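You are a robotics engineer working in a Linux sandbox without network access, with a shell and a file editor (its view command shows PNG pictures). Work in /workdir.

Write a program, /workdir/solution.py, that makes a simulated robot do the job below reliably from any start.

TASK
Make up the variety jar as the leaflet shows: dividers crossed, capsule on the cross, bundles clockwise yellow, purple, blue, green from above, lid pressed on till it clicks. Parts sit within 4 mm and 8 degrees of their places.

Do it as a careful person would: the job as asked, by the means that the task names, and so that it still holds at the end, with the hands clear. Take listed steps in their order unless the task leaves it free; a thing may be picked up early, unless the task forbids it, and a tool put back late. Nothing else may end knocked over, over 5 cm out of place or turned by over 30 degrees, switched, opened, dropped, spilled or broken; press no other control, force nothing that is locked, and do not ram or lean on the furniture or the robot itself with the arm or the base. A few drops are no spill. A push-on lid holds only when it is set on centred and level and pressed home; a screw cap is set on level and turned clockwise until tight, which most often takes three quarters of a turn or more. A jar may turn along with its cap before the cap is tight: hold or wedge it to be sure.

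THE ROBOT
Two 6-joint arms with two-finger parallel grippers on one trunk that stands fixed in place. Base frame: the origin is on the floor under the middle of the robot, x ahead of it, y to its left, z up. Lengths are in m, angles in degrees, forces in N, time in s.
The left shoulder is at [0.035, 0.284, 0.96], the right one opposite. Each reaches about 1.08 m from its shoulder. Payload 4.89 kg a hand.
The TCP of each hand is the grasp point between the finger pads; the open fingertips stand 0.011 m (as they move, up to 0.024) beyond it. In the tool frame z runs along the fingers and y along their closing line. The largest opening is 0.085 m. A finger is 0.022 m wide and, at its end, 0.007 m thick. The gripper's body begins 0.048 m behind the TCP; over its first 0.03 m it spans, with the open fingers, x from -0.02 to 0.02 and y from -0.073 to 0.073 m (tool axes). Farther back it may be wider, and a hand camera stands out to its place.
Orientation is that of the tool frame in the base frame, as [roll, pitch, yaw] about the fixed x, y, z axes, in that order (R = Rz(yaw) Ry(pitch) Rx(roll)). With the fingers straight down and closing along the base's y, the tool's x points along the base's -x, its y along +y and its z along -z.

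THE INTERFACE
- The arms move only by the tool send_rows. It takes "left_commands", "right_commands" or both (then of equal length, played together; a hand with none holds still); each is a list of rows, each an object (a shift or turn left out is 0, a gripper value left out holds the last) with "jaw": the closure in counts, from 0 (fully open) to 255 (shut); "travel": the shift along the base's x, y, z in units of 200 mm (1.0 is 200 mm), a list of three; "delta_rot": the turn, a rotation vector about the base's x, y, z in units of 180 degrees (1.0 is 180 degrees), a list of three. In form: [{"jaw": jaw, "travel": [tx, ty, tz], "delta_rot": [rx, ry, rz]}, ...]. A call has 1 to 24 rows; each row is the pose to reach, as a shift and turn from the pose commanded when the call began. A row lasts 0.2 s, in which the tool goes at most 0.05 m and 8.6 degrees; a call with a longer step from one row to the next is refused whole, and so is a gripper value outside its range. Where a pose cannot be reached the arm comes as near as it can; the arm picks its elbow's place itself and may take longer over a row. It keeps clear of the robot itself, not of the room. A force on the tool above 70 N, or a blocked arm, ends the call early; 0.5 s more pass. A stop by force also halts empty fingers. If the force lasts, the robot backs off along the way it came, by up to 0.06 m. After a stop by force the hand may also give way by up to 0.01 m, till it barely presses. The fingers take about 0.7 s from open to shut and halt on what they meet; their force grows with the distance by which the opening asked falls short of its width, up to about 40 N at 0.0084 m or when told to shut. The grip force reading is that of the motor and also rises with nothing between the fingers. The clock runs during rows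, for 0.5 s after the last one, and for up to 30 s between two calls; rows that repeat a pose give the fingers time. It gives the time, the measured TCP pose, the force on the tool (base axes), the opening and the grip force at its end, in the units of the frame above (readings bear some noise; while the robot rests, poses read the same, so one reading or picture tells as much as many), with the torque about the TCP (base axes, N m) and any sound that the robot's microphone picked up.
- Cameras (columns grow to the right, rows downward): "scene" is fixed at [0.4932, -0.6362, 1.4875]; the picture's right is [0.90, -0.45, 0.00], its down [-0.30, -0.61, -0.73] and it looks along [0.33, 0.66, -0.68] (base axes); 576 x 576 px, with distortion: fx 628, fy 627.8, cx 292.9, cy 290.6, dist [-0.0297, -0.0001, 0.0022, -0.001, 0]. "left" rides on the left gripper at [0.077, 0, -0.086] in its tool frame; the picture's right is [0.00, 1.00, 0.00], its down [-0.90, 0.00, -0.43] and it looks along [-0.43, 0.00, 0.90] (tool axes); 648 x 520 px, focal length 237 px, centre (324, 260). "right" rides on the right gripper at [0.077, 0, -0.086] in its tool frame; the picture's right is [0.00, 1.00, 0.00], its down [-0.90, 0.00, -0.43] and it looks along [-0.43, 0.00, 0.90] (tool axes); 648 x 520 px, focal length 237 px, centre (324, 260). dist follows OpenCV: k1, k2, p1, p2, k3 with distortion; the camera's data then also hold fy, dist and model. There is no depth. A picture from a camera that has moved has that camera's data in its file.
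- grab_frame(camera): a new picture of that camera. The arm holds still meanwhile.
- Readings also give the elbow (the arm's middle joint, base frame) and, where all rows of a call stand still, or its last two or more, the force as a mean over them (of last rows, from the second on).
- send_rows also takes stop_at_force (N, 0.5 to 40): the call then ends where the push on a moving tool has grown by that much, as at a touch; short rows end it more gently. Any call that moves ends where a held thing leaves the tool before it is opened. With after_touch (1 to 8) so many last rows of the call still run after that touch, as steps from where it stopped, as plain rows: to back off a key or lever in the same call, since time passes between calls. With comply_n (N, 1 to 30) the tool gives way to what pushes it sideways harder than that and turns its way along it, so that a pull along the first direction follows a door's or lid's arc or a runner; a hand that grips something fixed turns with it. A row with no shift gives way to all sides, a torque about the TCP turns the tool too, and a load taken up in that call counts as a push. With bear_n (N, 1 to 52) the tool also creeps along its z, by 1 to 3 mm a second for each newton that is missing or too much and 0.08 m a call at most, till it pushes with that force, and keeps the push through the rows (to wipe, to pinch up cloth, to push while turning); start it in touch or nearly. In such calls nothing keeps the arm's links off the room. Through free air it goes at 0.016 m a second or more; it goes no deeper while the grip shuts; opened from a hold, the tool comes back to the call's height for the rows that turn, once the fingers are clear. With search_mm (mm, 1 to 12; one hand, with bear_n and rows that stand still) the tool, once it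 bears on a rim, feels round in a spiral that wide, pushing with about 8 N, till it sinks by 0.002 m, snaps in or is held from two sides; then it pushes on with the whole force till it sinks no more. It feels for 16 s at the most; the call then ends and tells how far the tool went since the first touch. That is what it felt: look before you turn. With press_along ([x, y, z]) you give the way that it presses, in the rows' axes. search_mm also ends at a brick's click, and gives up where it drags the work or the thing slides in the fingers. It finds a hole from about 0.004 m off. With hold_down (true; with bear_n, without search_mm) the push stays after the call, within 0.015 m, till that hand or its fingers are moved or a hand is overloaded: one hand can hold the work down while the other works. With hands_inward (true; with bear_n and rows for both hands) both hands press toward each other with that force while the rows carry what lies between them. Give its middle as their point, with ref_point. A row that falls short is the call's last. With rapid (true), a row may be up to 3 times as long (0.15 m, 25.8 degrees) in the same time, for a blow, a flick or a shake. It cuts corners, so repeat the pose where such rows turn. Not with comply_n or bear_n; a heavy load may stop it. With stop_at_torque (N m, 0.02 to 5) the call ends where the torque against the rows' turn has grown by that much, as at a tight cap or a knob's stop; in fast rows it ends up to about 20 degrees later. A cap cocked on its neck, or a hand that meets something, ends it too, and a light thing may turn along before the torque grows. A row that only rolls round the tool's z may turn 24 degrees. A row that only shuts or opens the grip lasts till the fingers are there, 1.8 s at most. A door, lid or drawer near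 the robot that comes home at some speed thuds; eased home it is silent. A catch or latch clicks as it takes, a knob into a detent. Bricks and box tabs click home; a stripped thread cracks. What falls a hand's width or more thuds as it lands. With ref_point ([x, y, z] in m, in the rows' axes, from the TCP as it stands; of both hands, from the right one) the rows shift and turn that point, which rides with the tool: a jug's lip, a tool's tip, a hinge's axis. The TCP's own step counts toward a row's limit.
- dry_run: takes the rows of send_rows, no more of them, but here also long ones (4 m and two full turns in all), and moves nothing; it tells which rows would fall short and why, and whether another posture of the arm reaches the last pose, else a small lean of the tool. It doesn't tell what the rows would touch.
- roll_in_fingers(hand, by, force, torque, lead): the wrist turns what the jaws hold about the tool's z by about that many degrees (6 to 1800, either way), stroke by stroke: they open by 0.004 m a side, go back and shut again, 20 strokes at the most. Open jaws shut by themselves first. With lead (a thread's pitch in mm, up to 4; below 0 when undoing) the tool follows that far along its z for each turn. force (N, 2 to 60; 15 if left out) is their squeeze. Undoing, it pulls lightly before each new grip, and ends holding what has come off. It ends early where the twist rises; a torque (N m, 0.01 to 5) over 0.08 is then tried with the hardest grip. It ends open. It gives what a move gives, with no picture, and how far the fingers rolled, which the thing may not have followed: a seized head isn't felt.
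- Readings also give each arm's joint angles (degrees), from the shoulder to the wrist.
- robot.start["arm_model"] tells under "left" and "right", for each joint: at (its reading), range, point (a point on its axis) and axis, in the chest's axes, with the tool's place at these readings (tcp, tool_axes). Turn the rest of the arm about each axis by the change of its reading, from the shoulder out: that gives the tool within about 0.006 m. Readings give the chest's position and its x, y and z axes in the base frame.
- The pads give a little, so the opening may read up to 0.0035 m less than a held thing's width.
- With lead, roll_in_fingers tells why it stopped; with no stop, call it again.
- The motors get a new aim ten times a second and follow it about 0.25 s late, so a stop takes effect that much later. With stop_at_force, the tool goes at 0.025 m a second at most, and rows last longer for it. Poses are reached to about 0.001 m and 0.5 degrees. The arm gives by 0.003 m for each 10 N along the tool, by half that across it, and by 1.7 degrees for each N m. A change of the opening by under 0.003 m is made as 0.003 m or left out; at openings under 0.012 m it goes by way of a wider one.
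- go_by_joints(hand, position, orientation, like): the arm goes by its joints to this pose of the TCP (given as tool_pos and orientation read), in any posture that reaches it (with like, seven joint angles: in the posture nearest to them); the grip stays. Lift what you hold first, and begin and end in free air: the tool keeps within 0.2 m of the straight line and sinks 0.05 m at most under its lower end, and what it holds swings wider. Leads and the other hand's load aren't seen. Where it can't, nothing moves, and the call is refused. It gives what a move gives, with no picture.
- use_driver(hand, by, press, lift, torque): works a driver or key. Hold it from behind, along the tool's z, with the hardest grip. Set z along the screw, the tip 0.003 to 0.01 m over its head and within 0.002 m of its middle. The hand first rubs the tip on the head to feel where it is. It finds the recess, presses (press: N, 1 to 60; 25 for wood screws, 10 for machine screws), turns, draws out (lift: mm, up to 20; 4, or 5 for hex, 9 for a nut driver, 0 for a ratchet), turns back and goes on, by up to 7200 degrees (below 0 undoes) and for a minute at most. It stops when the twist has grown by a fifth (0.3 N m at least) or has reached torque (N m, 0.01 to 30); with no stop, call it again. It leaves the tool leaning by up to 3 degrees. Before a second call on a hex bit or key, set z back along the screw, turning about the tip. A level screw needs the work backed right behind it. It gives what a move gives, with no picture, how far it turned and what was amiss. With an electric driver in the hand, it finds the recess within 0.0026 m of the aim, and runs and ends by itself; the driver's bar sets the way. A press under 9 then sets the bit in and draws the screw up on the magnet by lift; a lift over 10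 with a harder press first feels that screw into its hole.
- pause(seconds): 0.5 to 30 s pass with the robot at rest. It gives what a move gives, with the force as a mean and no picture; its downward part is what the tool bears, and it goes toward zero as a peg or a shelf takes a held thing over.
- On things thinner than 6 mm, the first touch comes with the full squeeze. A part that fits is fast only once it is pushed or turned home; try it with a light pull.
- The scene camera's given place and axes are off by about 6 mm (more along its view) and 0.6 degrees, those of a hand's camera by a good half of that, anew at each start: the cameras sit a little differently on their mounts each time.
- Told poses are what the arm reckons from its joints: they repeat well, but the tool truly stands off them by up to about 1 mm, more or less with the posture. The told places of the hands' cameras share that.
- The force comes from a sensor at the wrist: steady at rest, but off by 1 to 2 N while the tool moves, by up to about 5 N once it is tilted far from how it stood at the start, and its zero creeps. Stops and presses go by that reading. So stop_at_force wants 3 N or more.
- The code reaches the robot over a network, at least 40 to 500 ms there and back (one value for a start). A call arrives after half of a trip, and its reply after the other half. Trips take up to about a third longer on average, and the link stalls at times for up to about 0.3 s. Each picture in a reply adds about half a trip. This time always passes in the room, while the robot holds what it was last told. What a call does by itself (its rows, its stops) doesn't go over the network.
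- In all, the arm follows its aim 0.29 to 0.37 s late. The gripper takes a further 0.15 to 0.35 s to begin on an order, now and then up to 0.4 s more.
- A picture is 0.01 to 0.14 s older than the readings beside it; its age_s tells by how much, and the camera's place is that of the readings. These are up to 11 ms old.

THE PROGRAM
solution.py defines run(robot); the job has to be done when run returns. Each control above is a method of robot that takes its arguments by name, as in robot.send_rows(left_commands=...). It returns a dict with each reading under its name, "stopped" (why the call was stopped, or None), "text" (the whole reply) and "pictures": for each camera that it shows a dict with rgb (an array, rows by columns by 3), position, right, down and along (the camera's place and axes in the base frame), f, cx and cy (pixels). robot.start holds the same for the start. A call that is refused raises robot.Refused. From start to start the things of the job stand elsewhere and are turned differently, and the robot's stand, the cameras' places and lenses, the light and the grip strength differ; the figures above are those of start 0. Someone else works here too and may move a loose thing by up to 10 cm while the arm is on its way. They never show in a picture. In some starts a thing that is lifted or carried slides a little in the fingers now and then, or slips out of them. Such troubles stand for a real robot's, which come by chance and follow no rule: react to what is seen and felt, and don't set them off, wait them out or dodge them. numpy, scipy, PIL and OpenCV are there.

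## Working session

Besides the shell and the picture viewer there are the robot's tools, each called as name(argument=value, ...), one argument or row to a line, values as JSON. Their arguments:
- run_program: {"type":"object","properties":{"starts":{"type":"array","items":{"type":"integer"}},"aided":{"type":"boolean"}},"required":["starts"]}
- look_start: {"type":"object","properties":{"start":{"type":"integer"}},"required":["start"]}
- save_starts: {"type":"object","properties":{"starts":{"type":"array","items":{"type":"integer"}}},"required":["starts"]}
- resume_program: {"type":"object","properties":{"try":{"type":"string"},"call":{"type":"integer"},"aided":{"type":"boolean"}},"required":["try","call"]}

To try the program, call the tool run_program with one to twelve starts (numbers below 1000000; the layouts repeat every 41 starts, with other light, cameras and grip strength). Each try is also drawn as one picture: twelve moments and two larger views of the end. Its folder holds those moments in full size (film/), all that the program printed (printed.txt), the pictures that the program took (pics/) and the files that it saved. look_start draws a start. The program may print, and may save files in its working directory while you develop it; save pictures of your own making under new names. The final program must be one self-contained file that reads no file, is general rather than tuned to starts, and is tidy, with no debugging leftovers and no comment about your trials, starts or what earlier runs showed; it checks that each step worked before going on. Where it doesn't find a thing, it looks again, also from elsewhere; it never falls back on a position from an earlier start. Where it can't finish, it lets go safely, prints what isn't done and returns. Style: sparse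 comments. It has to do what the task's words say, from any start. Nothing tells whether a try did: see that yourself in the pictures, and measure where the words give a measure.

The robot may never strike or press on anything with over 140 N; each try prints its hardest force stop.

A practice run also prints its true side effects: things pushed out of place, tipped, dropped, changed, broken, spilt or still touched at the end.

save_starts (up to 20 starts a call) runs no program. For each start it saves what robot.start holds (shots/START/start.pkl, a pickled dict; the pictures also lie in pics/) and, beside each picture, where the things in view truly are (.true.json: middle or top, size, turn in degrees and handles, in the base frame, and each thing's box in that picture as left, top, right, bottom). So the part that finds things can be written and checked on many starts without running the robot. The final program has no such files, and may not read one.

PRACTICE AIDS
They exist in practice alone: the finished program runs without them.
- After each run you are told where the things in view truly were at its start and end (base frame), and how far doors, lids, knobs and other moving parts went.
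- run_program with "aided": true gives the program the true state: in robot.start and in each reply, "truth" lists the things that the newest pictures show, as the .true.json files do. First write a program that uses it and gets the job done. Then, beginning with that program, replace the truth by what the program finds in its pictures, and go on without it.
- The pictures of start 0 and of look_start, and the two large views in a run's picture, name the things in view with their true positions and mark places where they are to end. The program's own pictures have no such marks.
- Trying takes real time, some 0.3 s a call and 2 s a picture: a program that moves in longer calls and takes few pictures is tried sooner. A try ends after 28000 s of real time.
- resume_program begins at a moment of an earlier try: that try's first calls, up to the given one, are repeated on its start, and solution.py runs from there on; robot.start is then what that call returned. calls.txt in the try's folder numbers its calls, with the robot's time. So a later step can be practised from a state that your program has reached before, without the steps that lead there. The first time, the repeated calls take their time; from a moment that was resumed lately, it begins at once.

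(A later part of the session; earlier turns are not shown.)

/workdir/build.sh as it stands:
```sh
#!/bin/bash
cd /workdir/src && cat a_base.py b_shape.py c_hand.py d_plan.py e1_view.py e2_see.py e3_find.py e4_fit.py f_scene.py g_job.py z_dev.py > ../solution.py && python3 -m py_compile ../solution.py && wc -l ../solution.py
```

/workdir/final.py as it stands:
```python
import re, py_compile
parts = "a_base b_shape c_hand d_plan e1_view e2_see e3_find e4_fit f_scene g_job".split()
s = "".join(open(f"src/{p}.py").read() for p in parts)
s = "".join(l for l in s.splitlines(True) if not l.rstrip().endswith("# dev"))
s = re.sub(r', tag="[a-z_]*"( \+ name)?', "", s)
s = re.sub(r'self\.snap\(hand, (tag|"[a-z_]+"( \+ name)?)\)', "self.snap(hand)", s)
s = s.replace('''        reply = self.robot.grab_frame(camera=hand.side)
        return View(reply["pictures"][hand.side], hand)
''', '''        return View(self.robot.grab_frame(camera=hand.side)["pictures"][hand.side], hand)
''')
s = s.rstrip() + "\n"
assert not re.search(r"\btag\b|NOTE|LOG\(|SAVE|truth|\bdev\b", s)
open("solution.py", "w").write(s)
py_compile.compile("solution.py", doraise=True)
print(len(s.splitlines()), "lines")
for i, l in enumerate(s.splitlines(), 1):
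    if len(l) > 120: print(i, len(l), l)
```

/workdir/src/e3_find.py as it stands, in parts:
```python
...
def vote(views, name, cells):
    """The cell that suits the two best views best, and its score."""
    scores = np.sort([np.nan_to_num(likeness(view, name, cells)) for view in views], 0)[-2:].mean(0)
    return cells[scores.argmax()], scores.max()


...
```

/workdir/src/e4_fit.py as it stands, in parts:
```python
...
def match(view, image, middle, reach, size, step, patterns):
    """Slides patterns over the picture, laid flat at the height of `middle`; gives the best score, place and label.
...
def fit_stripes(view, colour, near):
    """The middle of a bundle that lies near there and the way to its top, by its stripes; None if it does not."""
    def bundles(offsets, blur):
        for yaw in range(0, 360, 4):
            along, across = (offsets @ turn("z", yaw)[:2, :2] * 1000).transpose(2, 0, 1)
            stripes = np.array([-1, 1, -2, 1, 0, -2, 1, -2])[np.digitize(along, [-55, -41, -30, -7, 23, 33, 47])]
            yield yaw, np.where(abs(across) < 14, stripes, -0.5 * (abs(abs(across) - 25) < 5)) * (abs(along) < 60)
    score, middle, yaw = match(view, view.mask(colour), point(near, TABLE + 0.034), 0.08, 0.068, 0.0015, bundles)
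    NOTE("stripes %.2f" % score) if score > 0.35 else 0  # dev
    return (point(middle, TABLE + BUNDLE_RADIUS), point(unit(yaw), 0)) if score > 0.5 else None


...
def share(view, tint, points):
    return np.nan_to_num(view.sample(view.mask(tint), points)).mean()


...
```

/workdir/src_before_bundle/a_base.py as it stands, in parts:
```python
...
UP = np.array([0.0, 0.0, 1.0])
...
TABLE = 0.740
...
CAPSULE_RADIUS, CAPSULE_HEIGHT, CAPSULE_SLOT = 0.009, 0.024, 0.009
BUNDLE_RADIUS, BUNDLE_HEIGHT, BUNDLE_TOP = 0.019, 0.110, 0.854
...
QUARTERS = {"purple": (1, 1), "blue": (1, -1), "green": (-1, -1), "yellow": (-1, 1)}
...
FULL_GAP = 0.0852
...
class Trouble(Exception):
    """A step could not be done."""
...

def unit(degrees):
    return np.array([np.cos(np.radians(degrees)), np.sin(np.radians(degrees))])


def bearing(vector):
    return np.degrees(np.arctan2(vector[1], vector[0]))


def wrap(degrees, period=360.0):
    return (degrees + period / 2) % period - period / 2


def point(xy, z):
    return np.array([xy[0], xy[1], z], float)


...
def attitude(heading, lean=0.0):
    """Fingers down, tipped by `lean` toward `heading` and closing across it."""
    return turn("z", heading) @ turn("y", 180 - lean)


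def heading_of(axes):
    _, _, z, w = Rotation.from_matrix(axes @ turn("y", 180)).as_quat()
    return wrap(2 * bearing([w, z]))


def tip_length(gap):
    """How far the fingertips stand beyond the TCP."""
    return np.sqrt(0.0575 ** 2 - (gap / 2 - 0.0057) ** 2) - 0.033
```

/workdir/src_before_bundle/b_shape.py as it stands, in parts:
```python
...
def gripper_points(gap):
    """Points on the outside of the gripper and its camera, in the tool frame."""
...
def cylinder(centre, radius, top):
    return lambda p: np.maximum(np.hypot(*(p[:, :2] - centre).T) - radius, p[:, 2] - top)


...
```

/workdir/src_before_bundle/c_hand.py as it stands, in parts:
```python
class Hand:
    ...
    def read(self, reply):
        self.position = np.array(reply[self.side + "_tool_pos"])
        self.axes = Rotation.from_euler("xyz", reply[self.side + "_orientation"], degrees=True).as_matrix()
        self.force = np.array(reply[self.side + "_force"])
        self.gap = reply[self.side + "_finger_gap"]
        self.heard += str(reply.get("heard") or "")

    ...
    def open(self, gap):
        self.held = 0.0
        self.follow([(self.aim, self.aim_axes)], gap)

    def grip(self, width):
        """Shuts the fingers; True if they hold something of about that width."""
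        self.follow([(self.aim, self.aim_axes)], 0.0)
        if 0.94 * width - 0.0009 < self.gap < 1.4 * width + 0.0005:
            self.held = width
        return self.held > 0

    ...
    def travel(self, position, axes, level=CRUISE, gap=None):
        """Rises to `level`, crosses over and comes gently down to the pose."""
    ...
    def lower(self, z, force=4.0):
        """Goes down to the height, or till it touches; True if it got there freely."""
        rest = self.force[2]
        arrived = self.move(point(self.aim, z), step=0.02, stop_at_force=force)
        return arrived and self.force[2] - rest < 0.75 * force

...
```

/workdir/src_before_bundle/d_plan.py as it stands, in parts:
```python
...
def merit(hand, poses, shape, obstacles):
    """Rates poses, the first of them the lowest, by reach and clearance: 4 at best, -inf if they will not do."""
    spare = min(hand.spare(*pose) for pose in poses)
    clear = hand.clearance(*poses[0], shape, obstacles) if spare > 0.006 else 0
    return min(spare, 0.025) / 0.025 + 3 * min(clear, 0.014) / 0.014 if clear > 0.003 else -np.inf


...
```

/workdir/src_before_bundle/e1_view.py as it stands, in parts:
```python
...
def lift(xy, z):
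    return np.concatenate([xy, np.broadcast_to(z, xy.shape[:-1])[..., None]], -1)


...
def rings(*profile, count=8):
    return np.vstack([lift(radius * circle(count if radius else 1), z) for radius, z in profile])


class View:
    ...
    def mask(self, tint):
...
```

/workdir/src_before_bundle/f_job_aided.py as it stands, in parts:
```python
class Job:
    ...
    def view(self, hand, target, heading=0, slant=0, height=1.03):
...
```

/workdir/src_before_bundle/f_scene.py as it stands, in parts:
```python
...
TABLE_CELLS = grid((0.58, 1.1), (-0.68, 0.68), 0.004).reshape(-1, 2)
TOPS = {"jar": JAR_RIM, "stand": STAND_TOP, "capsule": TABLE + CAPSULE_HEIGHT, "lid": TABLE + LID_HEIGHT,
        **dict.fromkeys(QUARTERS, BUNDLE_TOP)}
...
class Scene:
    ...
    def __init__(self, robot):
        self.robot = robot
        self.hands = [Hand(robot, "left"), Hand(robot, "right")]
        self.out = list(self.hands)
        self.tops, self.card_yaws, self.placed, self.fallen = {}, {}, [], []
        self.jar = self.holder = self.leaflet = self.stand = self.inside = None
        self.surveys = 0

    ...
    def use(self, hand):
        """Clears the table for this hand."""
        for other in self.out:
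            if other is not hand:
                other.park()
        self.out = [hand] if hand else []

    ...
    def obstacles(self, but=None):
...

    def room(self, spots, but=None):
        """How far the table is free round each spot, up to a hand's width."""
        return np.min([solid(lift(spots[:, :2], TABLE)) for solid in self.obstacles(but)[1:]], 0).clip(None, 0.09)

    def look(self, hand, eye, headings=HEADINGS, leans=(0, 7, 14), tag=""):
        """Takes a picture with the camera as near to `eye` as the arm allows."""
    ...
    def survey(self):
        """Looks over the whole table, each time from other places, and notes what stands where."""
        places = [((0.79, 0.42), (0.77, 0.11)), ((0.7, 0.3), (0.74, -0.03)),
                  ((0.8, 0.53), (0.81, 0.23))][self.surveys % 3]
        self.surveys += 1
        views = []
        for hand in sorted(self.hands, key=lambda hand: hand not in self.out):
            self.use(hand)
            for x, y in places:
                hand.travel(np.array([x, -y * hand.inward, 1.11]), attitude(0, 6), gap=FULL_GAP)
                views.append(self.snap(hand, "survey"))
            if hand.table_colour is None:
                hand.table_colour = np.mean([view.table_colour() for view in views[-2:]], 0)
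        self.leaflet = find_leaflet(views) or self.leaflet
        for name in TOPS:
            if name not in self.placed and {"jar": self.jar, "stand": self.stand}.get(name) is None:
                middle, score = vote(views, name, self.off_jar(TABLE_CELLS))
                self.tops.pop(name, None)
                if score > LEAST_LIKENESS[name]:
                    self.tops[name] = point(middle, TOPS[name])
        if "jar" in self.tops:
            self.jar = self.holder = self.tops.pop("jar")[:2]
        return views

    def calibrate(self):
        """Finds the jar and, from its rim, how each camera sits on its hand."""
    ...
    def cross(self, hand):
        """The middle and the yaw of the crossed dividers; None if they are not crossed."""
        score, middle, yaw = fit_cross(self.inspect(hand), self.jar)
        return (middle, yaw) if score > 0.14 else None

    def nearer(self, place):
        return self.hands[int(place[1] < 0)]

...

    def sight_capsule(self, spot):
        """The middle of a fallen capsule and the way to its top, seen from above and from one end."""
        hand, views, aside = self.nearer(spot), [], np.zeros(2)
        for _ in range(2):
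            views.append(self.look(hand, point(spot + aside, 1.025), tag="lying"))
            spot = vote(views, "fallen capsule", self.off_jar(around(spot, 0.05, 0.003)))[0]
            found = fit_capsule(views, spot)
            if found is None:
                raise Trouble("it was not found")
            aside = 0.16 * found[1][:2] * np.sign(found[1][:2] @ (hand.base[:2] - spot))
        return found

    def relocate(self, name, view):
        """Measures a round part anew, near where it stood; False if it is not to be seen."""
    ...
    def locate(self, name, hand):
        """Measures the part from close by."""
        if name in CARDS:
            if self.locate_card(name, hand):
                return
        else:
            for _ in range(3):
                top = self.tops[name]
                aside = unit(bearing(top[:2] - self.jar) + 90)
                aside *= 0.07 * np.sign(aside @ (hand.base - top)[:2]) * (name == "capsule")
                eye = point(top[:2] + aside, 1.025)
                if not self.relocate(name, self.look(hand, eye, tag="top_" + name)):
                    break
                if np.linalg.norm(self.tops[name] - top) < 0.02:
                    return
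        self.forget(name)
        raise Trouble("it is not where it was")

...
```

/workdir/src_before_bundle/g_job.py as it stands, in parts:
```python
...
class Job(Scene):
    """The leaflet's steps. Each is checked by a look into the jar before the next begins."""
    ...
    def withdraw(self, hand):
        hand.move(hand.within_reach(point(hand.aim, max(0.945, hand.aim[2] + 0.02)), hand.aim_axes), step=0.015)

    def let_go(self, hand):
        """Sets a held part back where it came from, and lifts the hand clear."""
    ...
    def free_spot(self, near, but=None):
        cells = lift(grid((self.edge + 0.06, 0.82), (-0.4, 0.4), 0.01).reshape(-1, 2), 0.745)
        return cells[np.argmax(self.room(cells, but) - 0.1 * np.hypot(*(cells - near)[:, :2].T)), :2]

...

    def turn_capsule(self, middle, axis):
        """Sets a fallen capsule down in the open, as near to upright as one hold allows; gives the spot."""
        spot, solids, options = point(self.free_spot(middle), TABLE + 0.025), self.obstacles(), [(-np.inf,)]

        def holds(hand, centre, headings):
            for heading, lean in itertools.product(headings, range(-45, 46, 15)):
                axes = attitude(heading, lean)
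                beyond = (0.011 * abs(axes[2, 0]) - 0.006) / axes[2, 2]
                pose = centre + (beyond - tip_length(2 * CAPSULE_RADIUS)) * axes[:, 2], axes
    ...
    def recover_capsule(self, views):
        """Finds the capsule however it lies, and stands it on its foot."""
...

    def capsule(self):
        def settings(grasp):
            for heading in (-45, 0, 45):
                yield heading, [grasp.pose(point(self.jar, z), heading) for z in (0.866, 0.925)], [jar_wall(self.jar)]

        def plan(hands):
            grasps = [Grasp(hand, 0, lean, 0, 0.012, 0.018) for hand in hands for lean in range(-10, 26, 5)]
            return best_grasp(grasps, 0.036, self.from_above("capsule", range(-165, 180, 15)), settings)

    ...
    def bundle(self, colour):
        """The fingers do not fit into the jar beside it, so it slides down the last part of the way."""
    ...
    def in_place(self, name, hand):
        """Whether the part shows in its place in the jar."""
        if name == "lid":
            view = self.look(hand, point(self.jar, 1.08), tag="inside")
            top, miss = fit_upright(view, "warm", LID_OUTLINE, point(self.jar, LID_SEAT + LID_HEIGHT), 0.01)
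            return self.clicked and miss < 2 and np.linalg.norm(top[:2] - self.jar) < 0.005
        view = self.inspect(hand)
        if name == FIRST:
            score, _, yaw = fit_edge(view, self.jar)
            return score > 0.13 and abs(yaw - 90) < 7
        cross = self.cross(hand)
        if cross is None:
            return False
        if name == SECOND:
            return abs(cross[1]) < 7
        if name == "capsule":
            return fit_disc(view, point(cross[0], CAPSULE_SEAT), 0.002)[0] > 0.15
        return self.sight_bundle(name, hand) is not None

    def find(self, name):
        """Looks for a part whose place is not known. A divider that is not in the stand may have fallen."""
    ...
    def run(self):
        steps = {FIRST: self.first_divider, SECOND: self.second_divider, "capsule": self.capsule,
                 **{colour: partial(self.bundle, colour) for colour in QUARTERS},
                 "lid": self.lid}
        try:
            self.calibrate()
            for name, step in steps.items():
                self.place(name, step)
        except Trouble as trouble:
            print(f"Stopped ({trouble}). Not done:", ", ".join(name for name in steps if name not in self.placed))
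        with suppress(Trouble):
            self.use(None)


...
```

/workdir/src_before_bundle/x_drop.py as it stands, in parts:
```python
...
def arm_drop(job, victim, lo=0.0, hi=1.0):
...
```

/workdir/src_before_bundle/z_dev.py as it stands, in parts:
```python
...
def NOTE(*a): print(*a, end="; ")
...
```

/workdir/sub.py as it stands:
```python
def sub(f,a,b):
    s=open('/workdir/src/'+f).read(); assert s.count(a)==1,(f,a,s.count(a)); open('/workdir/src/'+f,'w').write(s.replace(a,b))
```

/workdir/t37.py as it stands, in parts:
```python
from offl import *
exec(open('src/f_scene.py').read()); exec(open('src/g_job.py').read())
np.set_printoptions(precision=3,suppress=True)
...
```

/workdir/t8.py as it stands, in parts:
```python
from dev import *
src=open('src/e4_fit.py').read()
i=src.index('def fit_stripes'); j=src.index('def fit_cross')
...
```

```bash
cd /workdir && python3 - <<'E'
from sub import sub
import re
sub('e4_fit.py','''    """The middle of a bundle that lies near there and the way to its top, by its stripes; None if it does not."""''',
'''    """The middle of a bundle that lies near there and the way to its top; None if it does not lie there."""''')
sub('e4_fit.py','''    score, middle, yaw = match(view, view.mask(colour), point(near, TABLE + 0.034), 0.08, 0.068, 0.0015, bundles)
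    NOTE("stripes %.2f" % score) if score > 0.35 else 0  # dev
    return (point(middle, TABLE + BUNDLE_RADIUS), point(unit(yaw), 0)) if score > 0.5 else None
''','''
    side = TABLE + 0.034
    score, middle, yaw = match(view, view.mask(colour), point(near, side), 0.08, 0.068, 0.0015, bundles)
    least = min(share(view, colour, point(middle + along * unit(yaw), side) + rings((0.002, 0), (0.005, 0)))
                for along in (-0.048, -0.018, 0.04))
    if least > 0.2: NOTE("stripes %.2f %.2f" % (score, least))  # dev
    return (point(middle, TABLE + BUNDLE_RADIUS), point(unit(yaw), 0)) if score > 0.5 and least > 0.6 else None
''')
sub('a_base.py','''def unit(degrees):''','''class Postponed(Exception):
    """A bundle has toppled; those that stand go in first, to make room."""


def unit(degrees):''')
sub('f_scene.py','''        self.tops, self.card_yaws, self.placed, self.fallen = {}, {}, [], []
''','''        self.tops, self.card_yaws, self.placed, self.fallen = {}, {}, [], []
        self.tray, self.toppled = [], set()
''')
sub('f_scene.py','''            if name not in self.placed and {"jar": self.jar, "stand": self.stand}.get(name) is None:''',
'''            if name not in (*self.placed, *self.toppled) and {"jar": self.jar, "stand": self.stand}.get(name) is None:''')
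sub('f_scene.py','''        if "jar" in self.tops:
            self.jar''','''        self.tray = self.tray or [cylinder(self.tops[name][:2], 0.06, TABLE) for name in QUARTERS if name in self.tops]
        if "jar" in self.tops:
            self.jar''')
sub('f_scene.py','''    def room(self, spots, but=None):
        """How far the table is free round each spot, up to a hand's width."""
        return np.min([solid(lift(spots[:, :2], TABLE)) for solid in self.obstacles(but)[1:]], 0).clip(None, 0.09)
''','''    def room(self, spots, but=None, also=()):
        """How far the table is free round each spot, up to a hand's width."""
        solids = [*self.obstacles(but)[1:], *also]
        return np.min([solid(lift(spots[:, :2], TABLE)) for solid in solids], 0).clip(None, 0.09)
''')
sub('f_scene.py','''    def sight_capsule(self, spot):
        """The middle of a fallen capsule and the way to its top, seen from above and from one end."""
        hand, views, aside = self.nearer(spot), [], np.zeros(2)
        for _ in range(2):
            views.append(self.look(hand, point(spot + aside, 1.025), tag="lying"))
''','''    def sight_round(self, name, spot):
        """The middle of a fallen capsule or bundle and the way to its top; the capsule is also seen from one end."""
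        hand, views, aside = self.nearer(spot), [], np.zeros(2)
        for _ in range(2):
            views.append(self.look(hand, point(spot + aside, 1.025), tag="lying"))
            if name in QUARTERS:
                return fit_stripes(views[0], name, spot) or (spot, UP)
''')
sub('f_scene.py','''                eye = point(top[:2] + aside, 1.025)
                if not self.relocate(name, self.look(hand, eye, tag="top_" + name)):
                    break
''','''                view = self.look(hand, point(top[:2] + aside, 1.025), tag="top_" + name)
                if name in QUARTERS and fit_stripes(view, name, top[:2]) or not self.relocate(name, view):
                    break
''')
s=open('src/g_job.py').read()
i=s.index('    def turn_capsule'); j=s.index('    def capsule(self):')
s=s[:i]+'''    def turn_over(self, name, middle, axis):
        """Sets a fallen part down in the open, as near to upright as one hold allows; gives the spot."""
        radius, height, places, step = ((CAPSULE_RADIUS, CAPSULE_HEIGHT, [0], 30) if name == "capsule" else
                                        (BUNDLE_RADIUS, BUNDLE_HEIGHT, [0, 0.03, -0.03], 180))
        spot, solids, gap, options = self.free_spot(middle), self.obstacles(), 2 * radius + 0.016, []

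        def hold(hand, centre, heading, lean):
            axes = attitude(heading, lean)
            beyond = (0.011 * abs(axes[2, 0]) - radius * 2 / 3) / axes[2, 2]
            pose = centre + (beyond - tip_length(2 * radius)) * axes[:, 2], axes
            score = merit(hand, [pose, (pose[0] + 0.1 * UP, axes)], gripper_points(gap), solids)
            return score - abs(lean) / 60 - abs(heading) / 400, pose

        headings = wrap(bearing(axis) + np.arange(0, 360, step))
        for hand, place, heading, lean in itertools.product(self.hands, places, headings, range(-45, 46, 15)):
            taking, start = hold(hand, middle + place * axis, heading, lean)
            leans = {lean, -lean if abs(lean) == 45 else lean} if taking > -np.inf else ()
            for goal in itertools.product(range(-150, 151, 30), leans):
                way = attitude(*goal) @ start[1].T @ axis
                centre = point(spot, TABLE + 0.013 + max(radius, abs(way[2]) * height / 2)) + place * way
                setting, end = hold(hand, centre, *goal)
                options.append((taking + setting + 20 * way[2] - 4 * way[0], hand, start, end))
        score, hand, self.origin, end = max(options, key=lambda option: option[0], default=4 * [-np.inf])
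        if score == -np.inf:
            raise Trouble("it lies out of reach")
        NOTE("%.0f %.0f" % tuple(middle[:2] * 1000), np.round(axis, 1), hand.side, "h%.0f" % heading_of(self.origin[1]), np.round(self.origin[1][:, 2], 1), "h%.0f" % heading_of(end[1]), np.round(end[1][:, 2], 1), spot[:2])  # dev
        self.use(hand)
        position, axes = self.origin
        hand.travel(position + 0.015 * UP, axes, gap=gap)
        hand.lower(position[2], 3)
        if not hand.grip(2 * radius):
            hand.open(gap)
            raise Trouble("the fingers missed it")
        hand.travel(*end, level=1.02)
        hand.lower(end[0][2] - 0.019, 3)
        hand.open(gap + 0.006)
        self.withdraw(hand)
        return spot

    def recover(self, name, views):
        """Finds the capsule or a bundle however it lies, and stands it on its foot."""
        if name in self.tops:
            with suppress(Trouble):
                return self.locate(name, self.nearer(self.tops[name]))
        spot, score = vote(views, "fallen " + name, TABLE_CELLS[self.room(TABLE_CELLS) > 0])
        NOTE("cand %.2f" % score, spot)  # dev
        for _ in range(5 if score > 0.45 else 0):
            middle, axis = self.sight_round(name, spot)
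            if axis[2] > 0.5:
                self.tops[name] = point(middle, TOPS[name])
                self.toppled.discard(name)
                return
            if name in QUARTERS and name not in self.toppled:
                self.toppled.add(name)
                raise Postponed
            spot = self.turn_over(name, middle, axis)

'''+s[j:]
open('src/g_job.py','w').write(s)
sub('g_job.py','''        return cells[np.argmax(self.room(cells, but) - 0.1''','''        return cells[np.argmax(self.room(cells, but, self.tray) - 0.1''')
sub('g_job.py','''        if name == "capsule":
            self.recover_capsule(views)
''','''        if name == "capsule" or name in QUARTERS:
            self.recover(name, views)
''')
sub('g_job.py','''        try:
            self.calibrate()
            for name, step in steps.items():
                self.place(name, step)
        except Trouble as trouble:
            print(f"Stopped ({trouble}). Not done:", ", ".join(name for name in steps if name not in self.placed))
''','''        queue = list(steps)
        try:
            self.calibrate()
            while queue:
                try:
                    self.place(queue[0], steps[queue[0]])
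                except Postponed:
                    queue.insert(-1, queue[0])
                del queue[0]
        except Trouble as trouble:
            print(f"Stopped ({trouble}). Not done:", ", ".join(queue))
''')
E
python3 final.py
cat > src/x_bun2.py <<'E'
def run(robot):
    job = Job(robot)
    seed = int(robot.start["pictures"]["scene"]["rgb"].astype(np.int64).sum() % 97)
    name = list(QUARTERS)[seed % 4]
    print(name, end=" ")
    arm_drop(job, name, 0.03, 0.8)
    job.run()
E
./xb.sh < <(cat src/x_drop.py src/x_bun2.py)
```

```text
1596 lines
```

run_program(
  starts=[0,1,2,4,6,7,11],
  aided=true,
)

```text
start 0: the program ran to its end; ended at 678 s after 318 calls; force stops 0; side effects: none; picture: runs/092_start0/film.png
truly, at the start (base frame, m): slotted divider middle [0.807, 0.26, 0.798], turned -68.0 degrees; slotted divider middle [0.862, 0.282, 0.798], turned -68.0 degrees; drying capsule middle [0.799, -0.052, 0.752], turned 126.0 degrees; small bundle middle [0.85, -0.297, 0.799], turned -73.0 degrees; small bundle middle [0.726, -0.267, 0.799], turned -61.0 degrees; small bundle middle [0.773, -0.344, 0.799], turned -49.0 degrees; small bundle middle [0.803, -0.22, 0.799], turned -37.0 degrees; knobbed copper lid middle [0.754, 0.448, 0.757], turned 8.0 degrees; variety jar middle [0.775, 0.03, 0.817], turned -90.0 degrees; bundle tray middle [0.788, -0.282, 0.748], turned -58.0 degrees
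truly, at the end (base frame, m): slotted divider middle [0.777, 0.031, 0.8], turned 90.0 degrees; slotted divider middle [0.777, 0.031, 0.8], turned 0.0 degrees; small bundle middle [0.755, 0.054, 0.805], turned -150.0 degrees; small bundle middle [0.754, 0.009, 0.805], turned -53.0 degrees; small bundle middle [0.798, 0.011, 0.805], turned -52.0 degrees; knobbed copper lid middle [0.776, 0.031, 0.894], turned 8.0 degrees
yellow mesh 3; right 105 15 0 -0.0075 0.018; peck 0 [0. 0.] slide 3 sunk 11.2; DROP 0.28; yellow: it slipped out of the fingers
stripes 0.76 0.79; cand 1.00 [ 0.772 -0.26 ]; stripes 0.76 0.89; cand 1.00 [ 0.772 -0.256]; stripes 0.77 0.85; 771 -256 [-0.9 -0.5  0. ] right h28 [ 0.6  0.3 -0.7] h-30 [-0.6  0.4 -0.7] [ 0.685 -0.11 ]; lidgrasp left 0 0 0; 1.1; lid [0. 0.] 19 -0.4;

start 1: the program ran to its end; ended at 534 s after 274 calls; force stops 0; side effects: none; picture: runs/092_start1/film.png
truly, at the start (base frame, m): slotted divider middle [0.718, 0.231, 0.798], turned -83.0 degrees; slotted divider middle [0.777, 0.238, 0.798], turned -83.0 degrees; drying capsule middle [0.903, 0.146, 0.752], turned 129.0 degrees; small bundle middle [0.906, -0.332, 0.799], turned -100.0 degrees; small bundle middle [0.808, -0.25, 0.799], turned -88.0 degrees; small bundle middle [0.816, -0.34, 0.799], turned -76.0 degrees; small bundle middle [0.898, -0.243, 0.799], turned -64.0 degrees; knobbed copper lid middle [0.766, 0.54, 0.757], turned -173.0 degrees; bundle tray middle [0.857, -0.291, 0.748], turned -85.0 degrees; variety jar middle [0.775, 0.08, 0.817], turned -90.0 degrees; divider stand middle [0.747, 0.234, 0.755], turned -83.0 degrees
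truly, at the end (base frame, m): slotted divider middle [0.776, 0.079, 0.8], turned 90.0 degrees; slotted divider middle [0.776, 0.079, 0.8], turned 0.0 degrees; small bundle middle [0.753, 0.102, 0.805], turned -89.0 degrees; small bundle middle [0.753, 0.057, 0.805], turned -76.0 degrees; small bundle middle [0.798, 0.058, 0.805], turned -82.0 degrees; small bundle middle [0.799, 0.1, 0.805], turned -8.0 degrees; knobbed copper lid middle [0.775, 0.079, 0.894], turned -173.0 degrees
purple mesh 4; peck 0 [0. 0.] slide 1 sunk 10.3; DROP 0.73; purple: it slipped out of the fingers
lidgrasp left 0 0 0; 1.3; lid [0. 0.] 19 0.0;

start 2: the program ran to its end; ended at 589 s after 295 calls; force stops 0; side effects: none; picture: runs/092_start2/film.png
truly, at the start (base frame, m): slotted divider middle [0.825, 0.289, 0.798], turned -114.0 degrees; slotted divider middle [0.88, 0.265, 0.798], turned -114.0 degrees; drying capsule middle [0.907, 0.021, 0.752], turned 67.0 degrees; small bundle middle [0.838, -0.222, 0.799], turned -79.0 degrees; small bundle middle [0.718, -0.181, 0.799], turned -67.0 degrees; small bundle middle [0.758, -0.262, 0.799], turned -55.0 degrees; small bundle middle [0.798, -0.141, 0.799], turned -43.0 degrees; knobbed copper lid middle [0.686, 0.18, 0.757], turned 73.0 degrees; bundle tray middle [0.778, -0.201, 0.748], turned -64.0 degrees; variety jar middle [0.775, 0.03, 0.817], turned -90.0 degrees
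truly, at the end (base frame, m): slotted divider middle [0.777, 0.029, 0.8], turned -89.0 degrees; slotted divider middle [0.777, 0.029, 0.8], turned -179.0 degrees; small bundle middle [0.754, 0.052, 0.805], turned 78.0 degrees; small bundle middle [0.755, 0.006, 0.805], turned -66.0 degrees; small bundle middle [0.8, 0.009, 0.805], turned -59.0 degrees; knobbed copper lid middle [0.776, 0.029, 0.894], turned 73.0 degrees
yellow mesh 3; peck 0 [0. 0.] slide 1 sunk 10.1; DROP 0.22; yellow: it slipped out of the fingers
stripes 0.62 0.92; cand 0.79 [ 0.752 -0.16 ]; stripes 0.73 0.98; cand 0.84 [ 0.724 -0.236]; stripes 0.62 0.89; 736 -201 [-0.4 -0.9  0. ] right h68 [ 0.3  0.7 -0.7] h0 [-0.7  0.  -0.7] [ 0.635 -0.34 ]; lidgrasp left 0 0 0; 1.2; lid [0. 0.] 19 -0.1;

start 4: the program ran to its end; ended at 686 s after 300 calls; force stops 0; side effects: none; picture: runs/092_start4/film.png
truly, at the start (base frame, m): slotted divider middle [0.794, 0.17, 0.798], turned -72.0 degrees; slotted divider middle [0.851, 0.189, 0.798], turned -72.0 degrees; drying capsule middle [0.676, -0.069, 0.752], turned 3.0 degrees; small bundle middle [0.949, -0.352, 0.799], turned -112.0 degrees; small bundle middle [0.871, -0.252, 0.799], turned -100.0 degrees; small bundle middle [0.859, -0.341, 0.799], turned -88.0 degrees; small bundle middle [0.96, -0.263, 0.799], turned -76.0 degrees; knobbed copper lid middle [0.864, 0.528, 0.757], turned 128.0 degrees; variety jar middle [0.775, 0.03, 0.817], turned -90.0 degrees
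truly, at the end (base frame, m): slotted divider middle [0.776, 0.03, 0.8], turned 90.0 degrees; slotted divider middle [0.776, 0.03, 0.8], turned 0.0 degrees; small bundle middle [0.754, 0.052, 0.805], turned -112.0 degrees; small bundle middle [0.754, 0.007, 0.805], turned -34.0 degrees; small bundle middle [0.798, 0.008, 0.805], turned -88.0 degrees; knobbed copper lid middle [0.775, 0.029, 0.894], turned 128.0 degrees
green mesh 4; peck 0 [0. 0.] slide 1 sunk 10.4; DROP 0.09; green: it slipped out of the fingers
stripes 0.73 1.00; cand 0.98 [ 0.88 -0.28]; stripes 0.72 0.95; cand 0.84 [ 0.884 -0.28 ]; stripes 0.72 0.93; 899 -325 [ 0.3 -1.   0. ] right h-72 [-0.2  0.7 -0.7] h0 [ 0.7  0.  -0.7] [ 0.726 -0.26 ]; lidgrasp left 0 0 0; 0.9; lid [0. 0.] 19 -0.4;

start 6: the program ran to its end; ended at 891 s after 355 calls; force stops 0; side effects: none; picture: runs/092_start6/film.png
truly, at the start (base frame, m): slotted divider middle [0.68, 0.395, 0.798], turned -77.0 degrees; slotted divider middle [0.738, 0.409, 0.798], turned -77.0 degrees; drying capsule middle [0.856, 0.176, 0.752], turned -79.0 degrees; small bundle middle [0.8, -0.221, 0.799], turned -140.0 degrees; small bundle middle [0.778, -0.096, 0.799], turned -128.0 degrees; small bundle middle [0.726, -0.17, 0.799], turned -116.0 degrees; small bundle middle [0.851, -0.147, 0.799], turned -104.0 degrees; knobbed copper lid middle [0.707, 0.574, 0.757], turned 168.0 degrees; bundle tray middle [0.789, -0.159, 0.748], turned -125.0 degrees; divider stand middle [0.709, 0.402, 0.755], turned -77.0 degrees; variety jar middle [0.775, 0.13, 0.817], turned -90.0 degrees
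truly, at the end (base frame, m): slotted divider middle [0.775, 0.131, 0.8], turned 90.0 degrees; slotted divider middle [0.775, 0.131, 0.8], turned 0.0 degrees; drying capsule middle [0.775, 0.131, 0.854], turned 89.0 degrees; small bundle middle [0.753, 0.154, 0.805], turned -112.0 degrees; small bundle middle [0.753, 0.109, 0.805], turned -121.0 degrees; small bundle middle [0.797, 0.109, 0.805], turned -118.0 degrees; small bundle middle [0.999, 0.003, 0.759], turned -157.0 degrees; knobbed copper lid middle [0.707, 0.574, 0.757], turned 168.0 degrees; divider stand middle [0.7, 0.4, 0.755], turned -77.0 degrees
purple mesh 4; peck 0 [-1.1  0. ] slide 1 sunk 9.9; DROP 0.58; purple: it slipped out of the fingers
stripes 0.73 0.90; cand 1.00 [0.984 0.012]; stripes 0.74 0.81; cand 1.00 [0.984 0.012]; stripes 0.74 0.88; purple: it lies out of reach
cand 1.00 [0.984 0.008]; stripes 0.73 0.86; purple: it lies out of reach
cand 1.00 [0.984 0.012]; stripes 0.74 0.86; purple: it lies out of reach
cand 1.00 [0.984 0.012]; stripes 0.74 0.85; purple: it lies out of reach
cand 1.00 [0.984 0.008]; stripes 0.73 0.89; purple: it lies out of reach
cand 1.00 [0.984 0.012]; stripes 0.74 0.86; purple: it lies out of reach
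cand 1.00 [0.984 0.008]; stripes 0.74 0.92; purple: it lies out of reach
cand 1.00 [0.984 0.008]; stripes 0.74 0.90; purple: it lies out of reach
Stopped (too many attempts). Not done: purple, lid

start 7: the program ran to its end; ended at 635 s after 291 calls; force stops 0; side effects: none; picture: runs/092_start7/film.png
truly, at the start (base frame, m): slotted divider middle [0.644, 0.191, 0.798], turned -81.0 degrees; slotted divider middle [0.703, 0.201, 0.798], turned -81.0 degrees; drying capsule middle [0.822, 0.018, 0.752], turned 58.0 degrees; small bundle middle [0.758, -0.349, 0.799], turned -137.0 degrees; small bundle middle [0.73, -0.225, 0.799], turned -125.0 degrees; small bundle middle [0.682, -0.301, 0.799], turned -113.0 degrees; small bundle middle [0.806, -0.273, 0.799], turned -101.0 degrees; knobbed copper lid middle [0.936, 0.346, 0.757], turned 93.0 degrees; bundle tray middle [0.744, -0.287, 0.748], turned -122.0 degrees; variety jar middle [0.775, -0.07, 0.817], turned -90.0 degrees; divider stand middle [0.674, 0.196, 0.755], turned -81.0 degrees
truly, at the end (base frame, m): slotted divider middle [0.776, -0.07, 0.8], turned 90.0 degrees; slotted divider middle [0.776, -0.07, 0.8], turned 0.0 degrees; drying capsule middle [0.776, -0.07, 0.854], turned -180.0 degrees; small bundle middle [1.326, -0.279, 0.759], turned -178.0 degrees; small bundle middle [0.754, -0.091, 0.805], turned -122.0 degrees; small bundle middle [0.798, -0.091, 0.805], turned -113.0 degrees; small bundle middle [0.797, -0.046, 0.805], turned -101.0 degrees; knobbed copper lid middle [0.936, 0.346, 0.757], turned 93.0 degrees
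yellow mesh 3; peck 0 [0. 0.] slide 1 sunk 10.3; DROP 0.73; yellow: it slipped out of the fingers
cand 0.02 [ 0.804 -0.172]; yellow: it was not found
cand 0.06 [ 0.772 -0.16 ]; yellow: it was not found
cand 0.02 [ 0.788 -0.144]; yellow: it was not found
cand 0.03 [ 0.808 -0.176]; yellow: it was not found
cand 0.05 [ 0.78 -0.16]; yellow: it was not found
cand 0.02 [ 0.788 -0.144]; yellow: it was not found
cand 0.03 [ 0.8   -0.176]; yellow: it was not found
Stopped (too many attempts). Not done: yellow, lid

start 11: the program ran to its end; ended at 700 s after 323 calls; force stops 0; side effects: none; picture: runs/092_start11/film.png
truly, at the start (base frame, m): slotted divider middle [0.812, 0.202, 0.798], turned -78.0 degrees; slotted divider middle [0.87, 0.214, 0.798], turned -78.0 degrees; drying capsule middle [0.88, -0.022, 0.752], turned 135.0 degrees; small bundle middle [0.773, -0.306, 0.799], turned -101.0 degrees; small bundle middle [0.677, -0.222, 0.799], turned -89.0 degrees; small bundle middle [0.683, -0.312, 0.799], turned -77.0 degrees; small bundle middle [0.767, -0.216, 0.799], turned -65.0 degrees; knobbed copper lid middle [0.761, 0.369, 0.757], turned 121.0 degrees; bundle tray middle [0.725, -0.264, 0.748], turned -86.0 degrees
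truly, at the end (base frame, m): slotted divider middle [0.775, -0.021, 0.8], turned 90.0 degrees; slotted divider middle [0.775, -0.021, 0.8], turned -1.0 degrees; small bundle middle [0.753, 0.002, 0.805], turned -101.0 degrees; small bundle middle [0.753, -0.043, 0.805], turned -89.0 degrees; small bundle middle [0.799, -0.043, 0.805], turned -77.0 degrees; knobbed copper lid middle [0.775, -0.02, 0.894], turned 121.0 degrees
purple mesh 4; right 105 25 0 -0.0075 0.0175; peck 0 [0. 0.] slide 0 sunk 9.9; DROP 0.10; purple: it slipped out of the fingers
stripes 0.76 0.98; cand 0.85 [ 0.764 -0.272]; stripes 0.76 0.94; cand 0.85 [ 0.744 -0.312]; stripes 0.67 0.94; 770 -282 [-0.6 -0.8  0. ] right h52 [ 0.4  0.6 -0.7] h-60 [-0.4  0.6 -0.7] [ 0.635 -0.09 ]; lidgrasp left 0 0 0; 1.4; lid [0. 0.] 19 -0.1;
```

```bash
cd /workdir && python3 - <<'E'
s=open('src/g_job.py').read()
i=s.index('    def turn_over'); j=s.index('        NOTE("%.0f %.0f" % tuple(middle[:2] * 1000)')
s=s[:i]+'''    def turn_over(self, name, middle, axis):
        """Sets a fallen part down in the open, as near to upright as one hold allows; gives the spot."""
        radius, height, places = ((CAPSULE_RADIUS, CAPSULE_HEIGHT, [0]) if name == "capsule" else
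                                  (BUNDLE_RADIUS, BUNDLE_HEIGHT, [0, 0.03, -0.03]))
        spot, solids, options = self.free_spot(middle), self.obstacles(), [(-np.inf,)]

        def hold(hand, gap, centre, heading, lean):
            axes = attitude(heading, lean)
            beyond = (0.011 * abs(axes[2, 0]) - radius * 2 / 3) / axes[2, 2]
            pose = centre + (beyond - tip_length(2 * radius)) * axes[:, 2], axes
            score = merit(hand, [pose, (pose[0] + 0.1 * UP, axes)], gripper_points(gap), solids)
            return score - abs(lean) / 60 - abs(heading) / 400, pose

        for hand, place, skew, lean in itertools.product(self.hands, places, range(0, 360, 30), range(-45, 46, 15)):
            heading = wrap(bearing(axis) + skew)
            gap = 0.016 + 2 * radius * (1 + abs(np.cross(point(unit(heading), 0), axis)[2]))
            taking, start = hold(hand, gap, middle + place * axis, heading, lean)
            if taking == -np.inf or gap > FULL_GAP:
                continue
            for goal in itertools.product(range(-150, 151, 30), (lean, -lean) if abs(lean) == 45 else (lean,)):
                way = attitude(*goal) @ start[1].T @ axis
                centre = point(spot, TABLE + 0.013 + max(radius, abs(way[2]) * height / 2)) + place * way
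                setting, end = hold(hand, gap, centre, *goal)
                options.append((taking + setting + 20 * way[2] - 4 * way[0] - 60 * gap, hand, gap, start, end))
        best = max(options, key=lambda option: option[0])
        if best[0] == -np.inf:
            raise Trouble("it lies out of reach")
        _, hand, gap, self.origin, end = best
'''+s[j:]
s=s.replace('''        hand.open(gap + 0.006)
''','''        hand.open(2 * radius + 0.02)
''')
open('src/g_job.py','w').write(s)
E
python3 final.py
cat > src/x_bun3.py <<'E'
def run(robot):
    job = Job(robot)
    job.calibrate()
    seed = int(robot.start["pictures"]["scene"]["rgb"].astype(np.int64).sum() % 97)
    name = ["purple", "capsule", "yellow", "capsule"][seed % 4]
    print(name, end=" ")
    job.quarter = lambda colour, hand: job.jar + 0.022 * np.array(QUARTERS[colour])
    job.needed_cross = lambda hand: (job.jar, 0.0)
    arm_drop(job, name, 0.25, 0.75)
    with suppress(Trouble):
        job.capsule() if name == "capsule" else job.bundle(name)
    job.let_go(job.out[0])
    key = "capsule" if name == "capsule" else "small bundle"
    def where():
        T = {tuple(t["centre"]): t for cam in ("left", "right", "scene") for t in robot.grab_frame(camera=cam)["truth"] if key in t["name"]}
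        print([(np.round(np.array(t["centre"]) * 1000).astype(int).tolist(), t["tilt"]) for t in T.values() if t["tilt"] > 5 or t["centre"][2] < 0.797], end=" ")
    where()
    for _ in range(4):
        try:
            job.find(name)
            job.locate(name, job.nearer(job.tops[name]))
            print("STANDS", job.tops[name], end=" ")
            break
        except Postponed:
            pass
        except Trouble as t:
            print(t, end="; ")
            job.let_go(job.out[0])
    where()
E
./xb.sh < <(cat src/x_drop.py src/x_bun3.py)
```

```text
1599 lines
```

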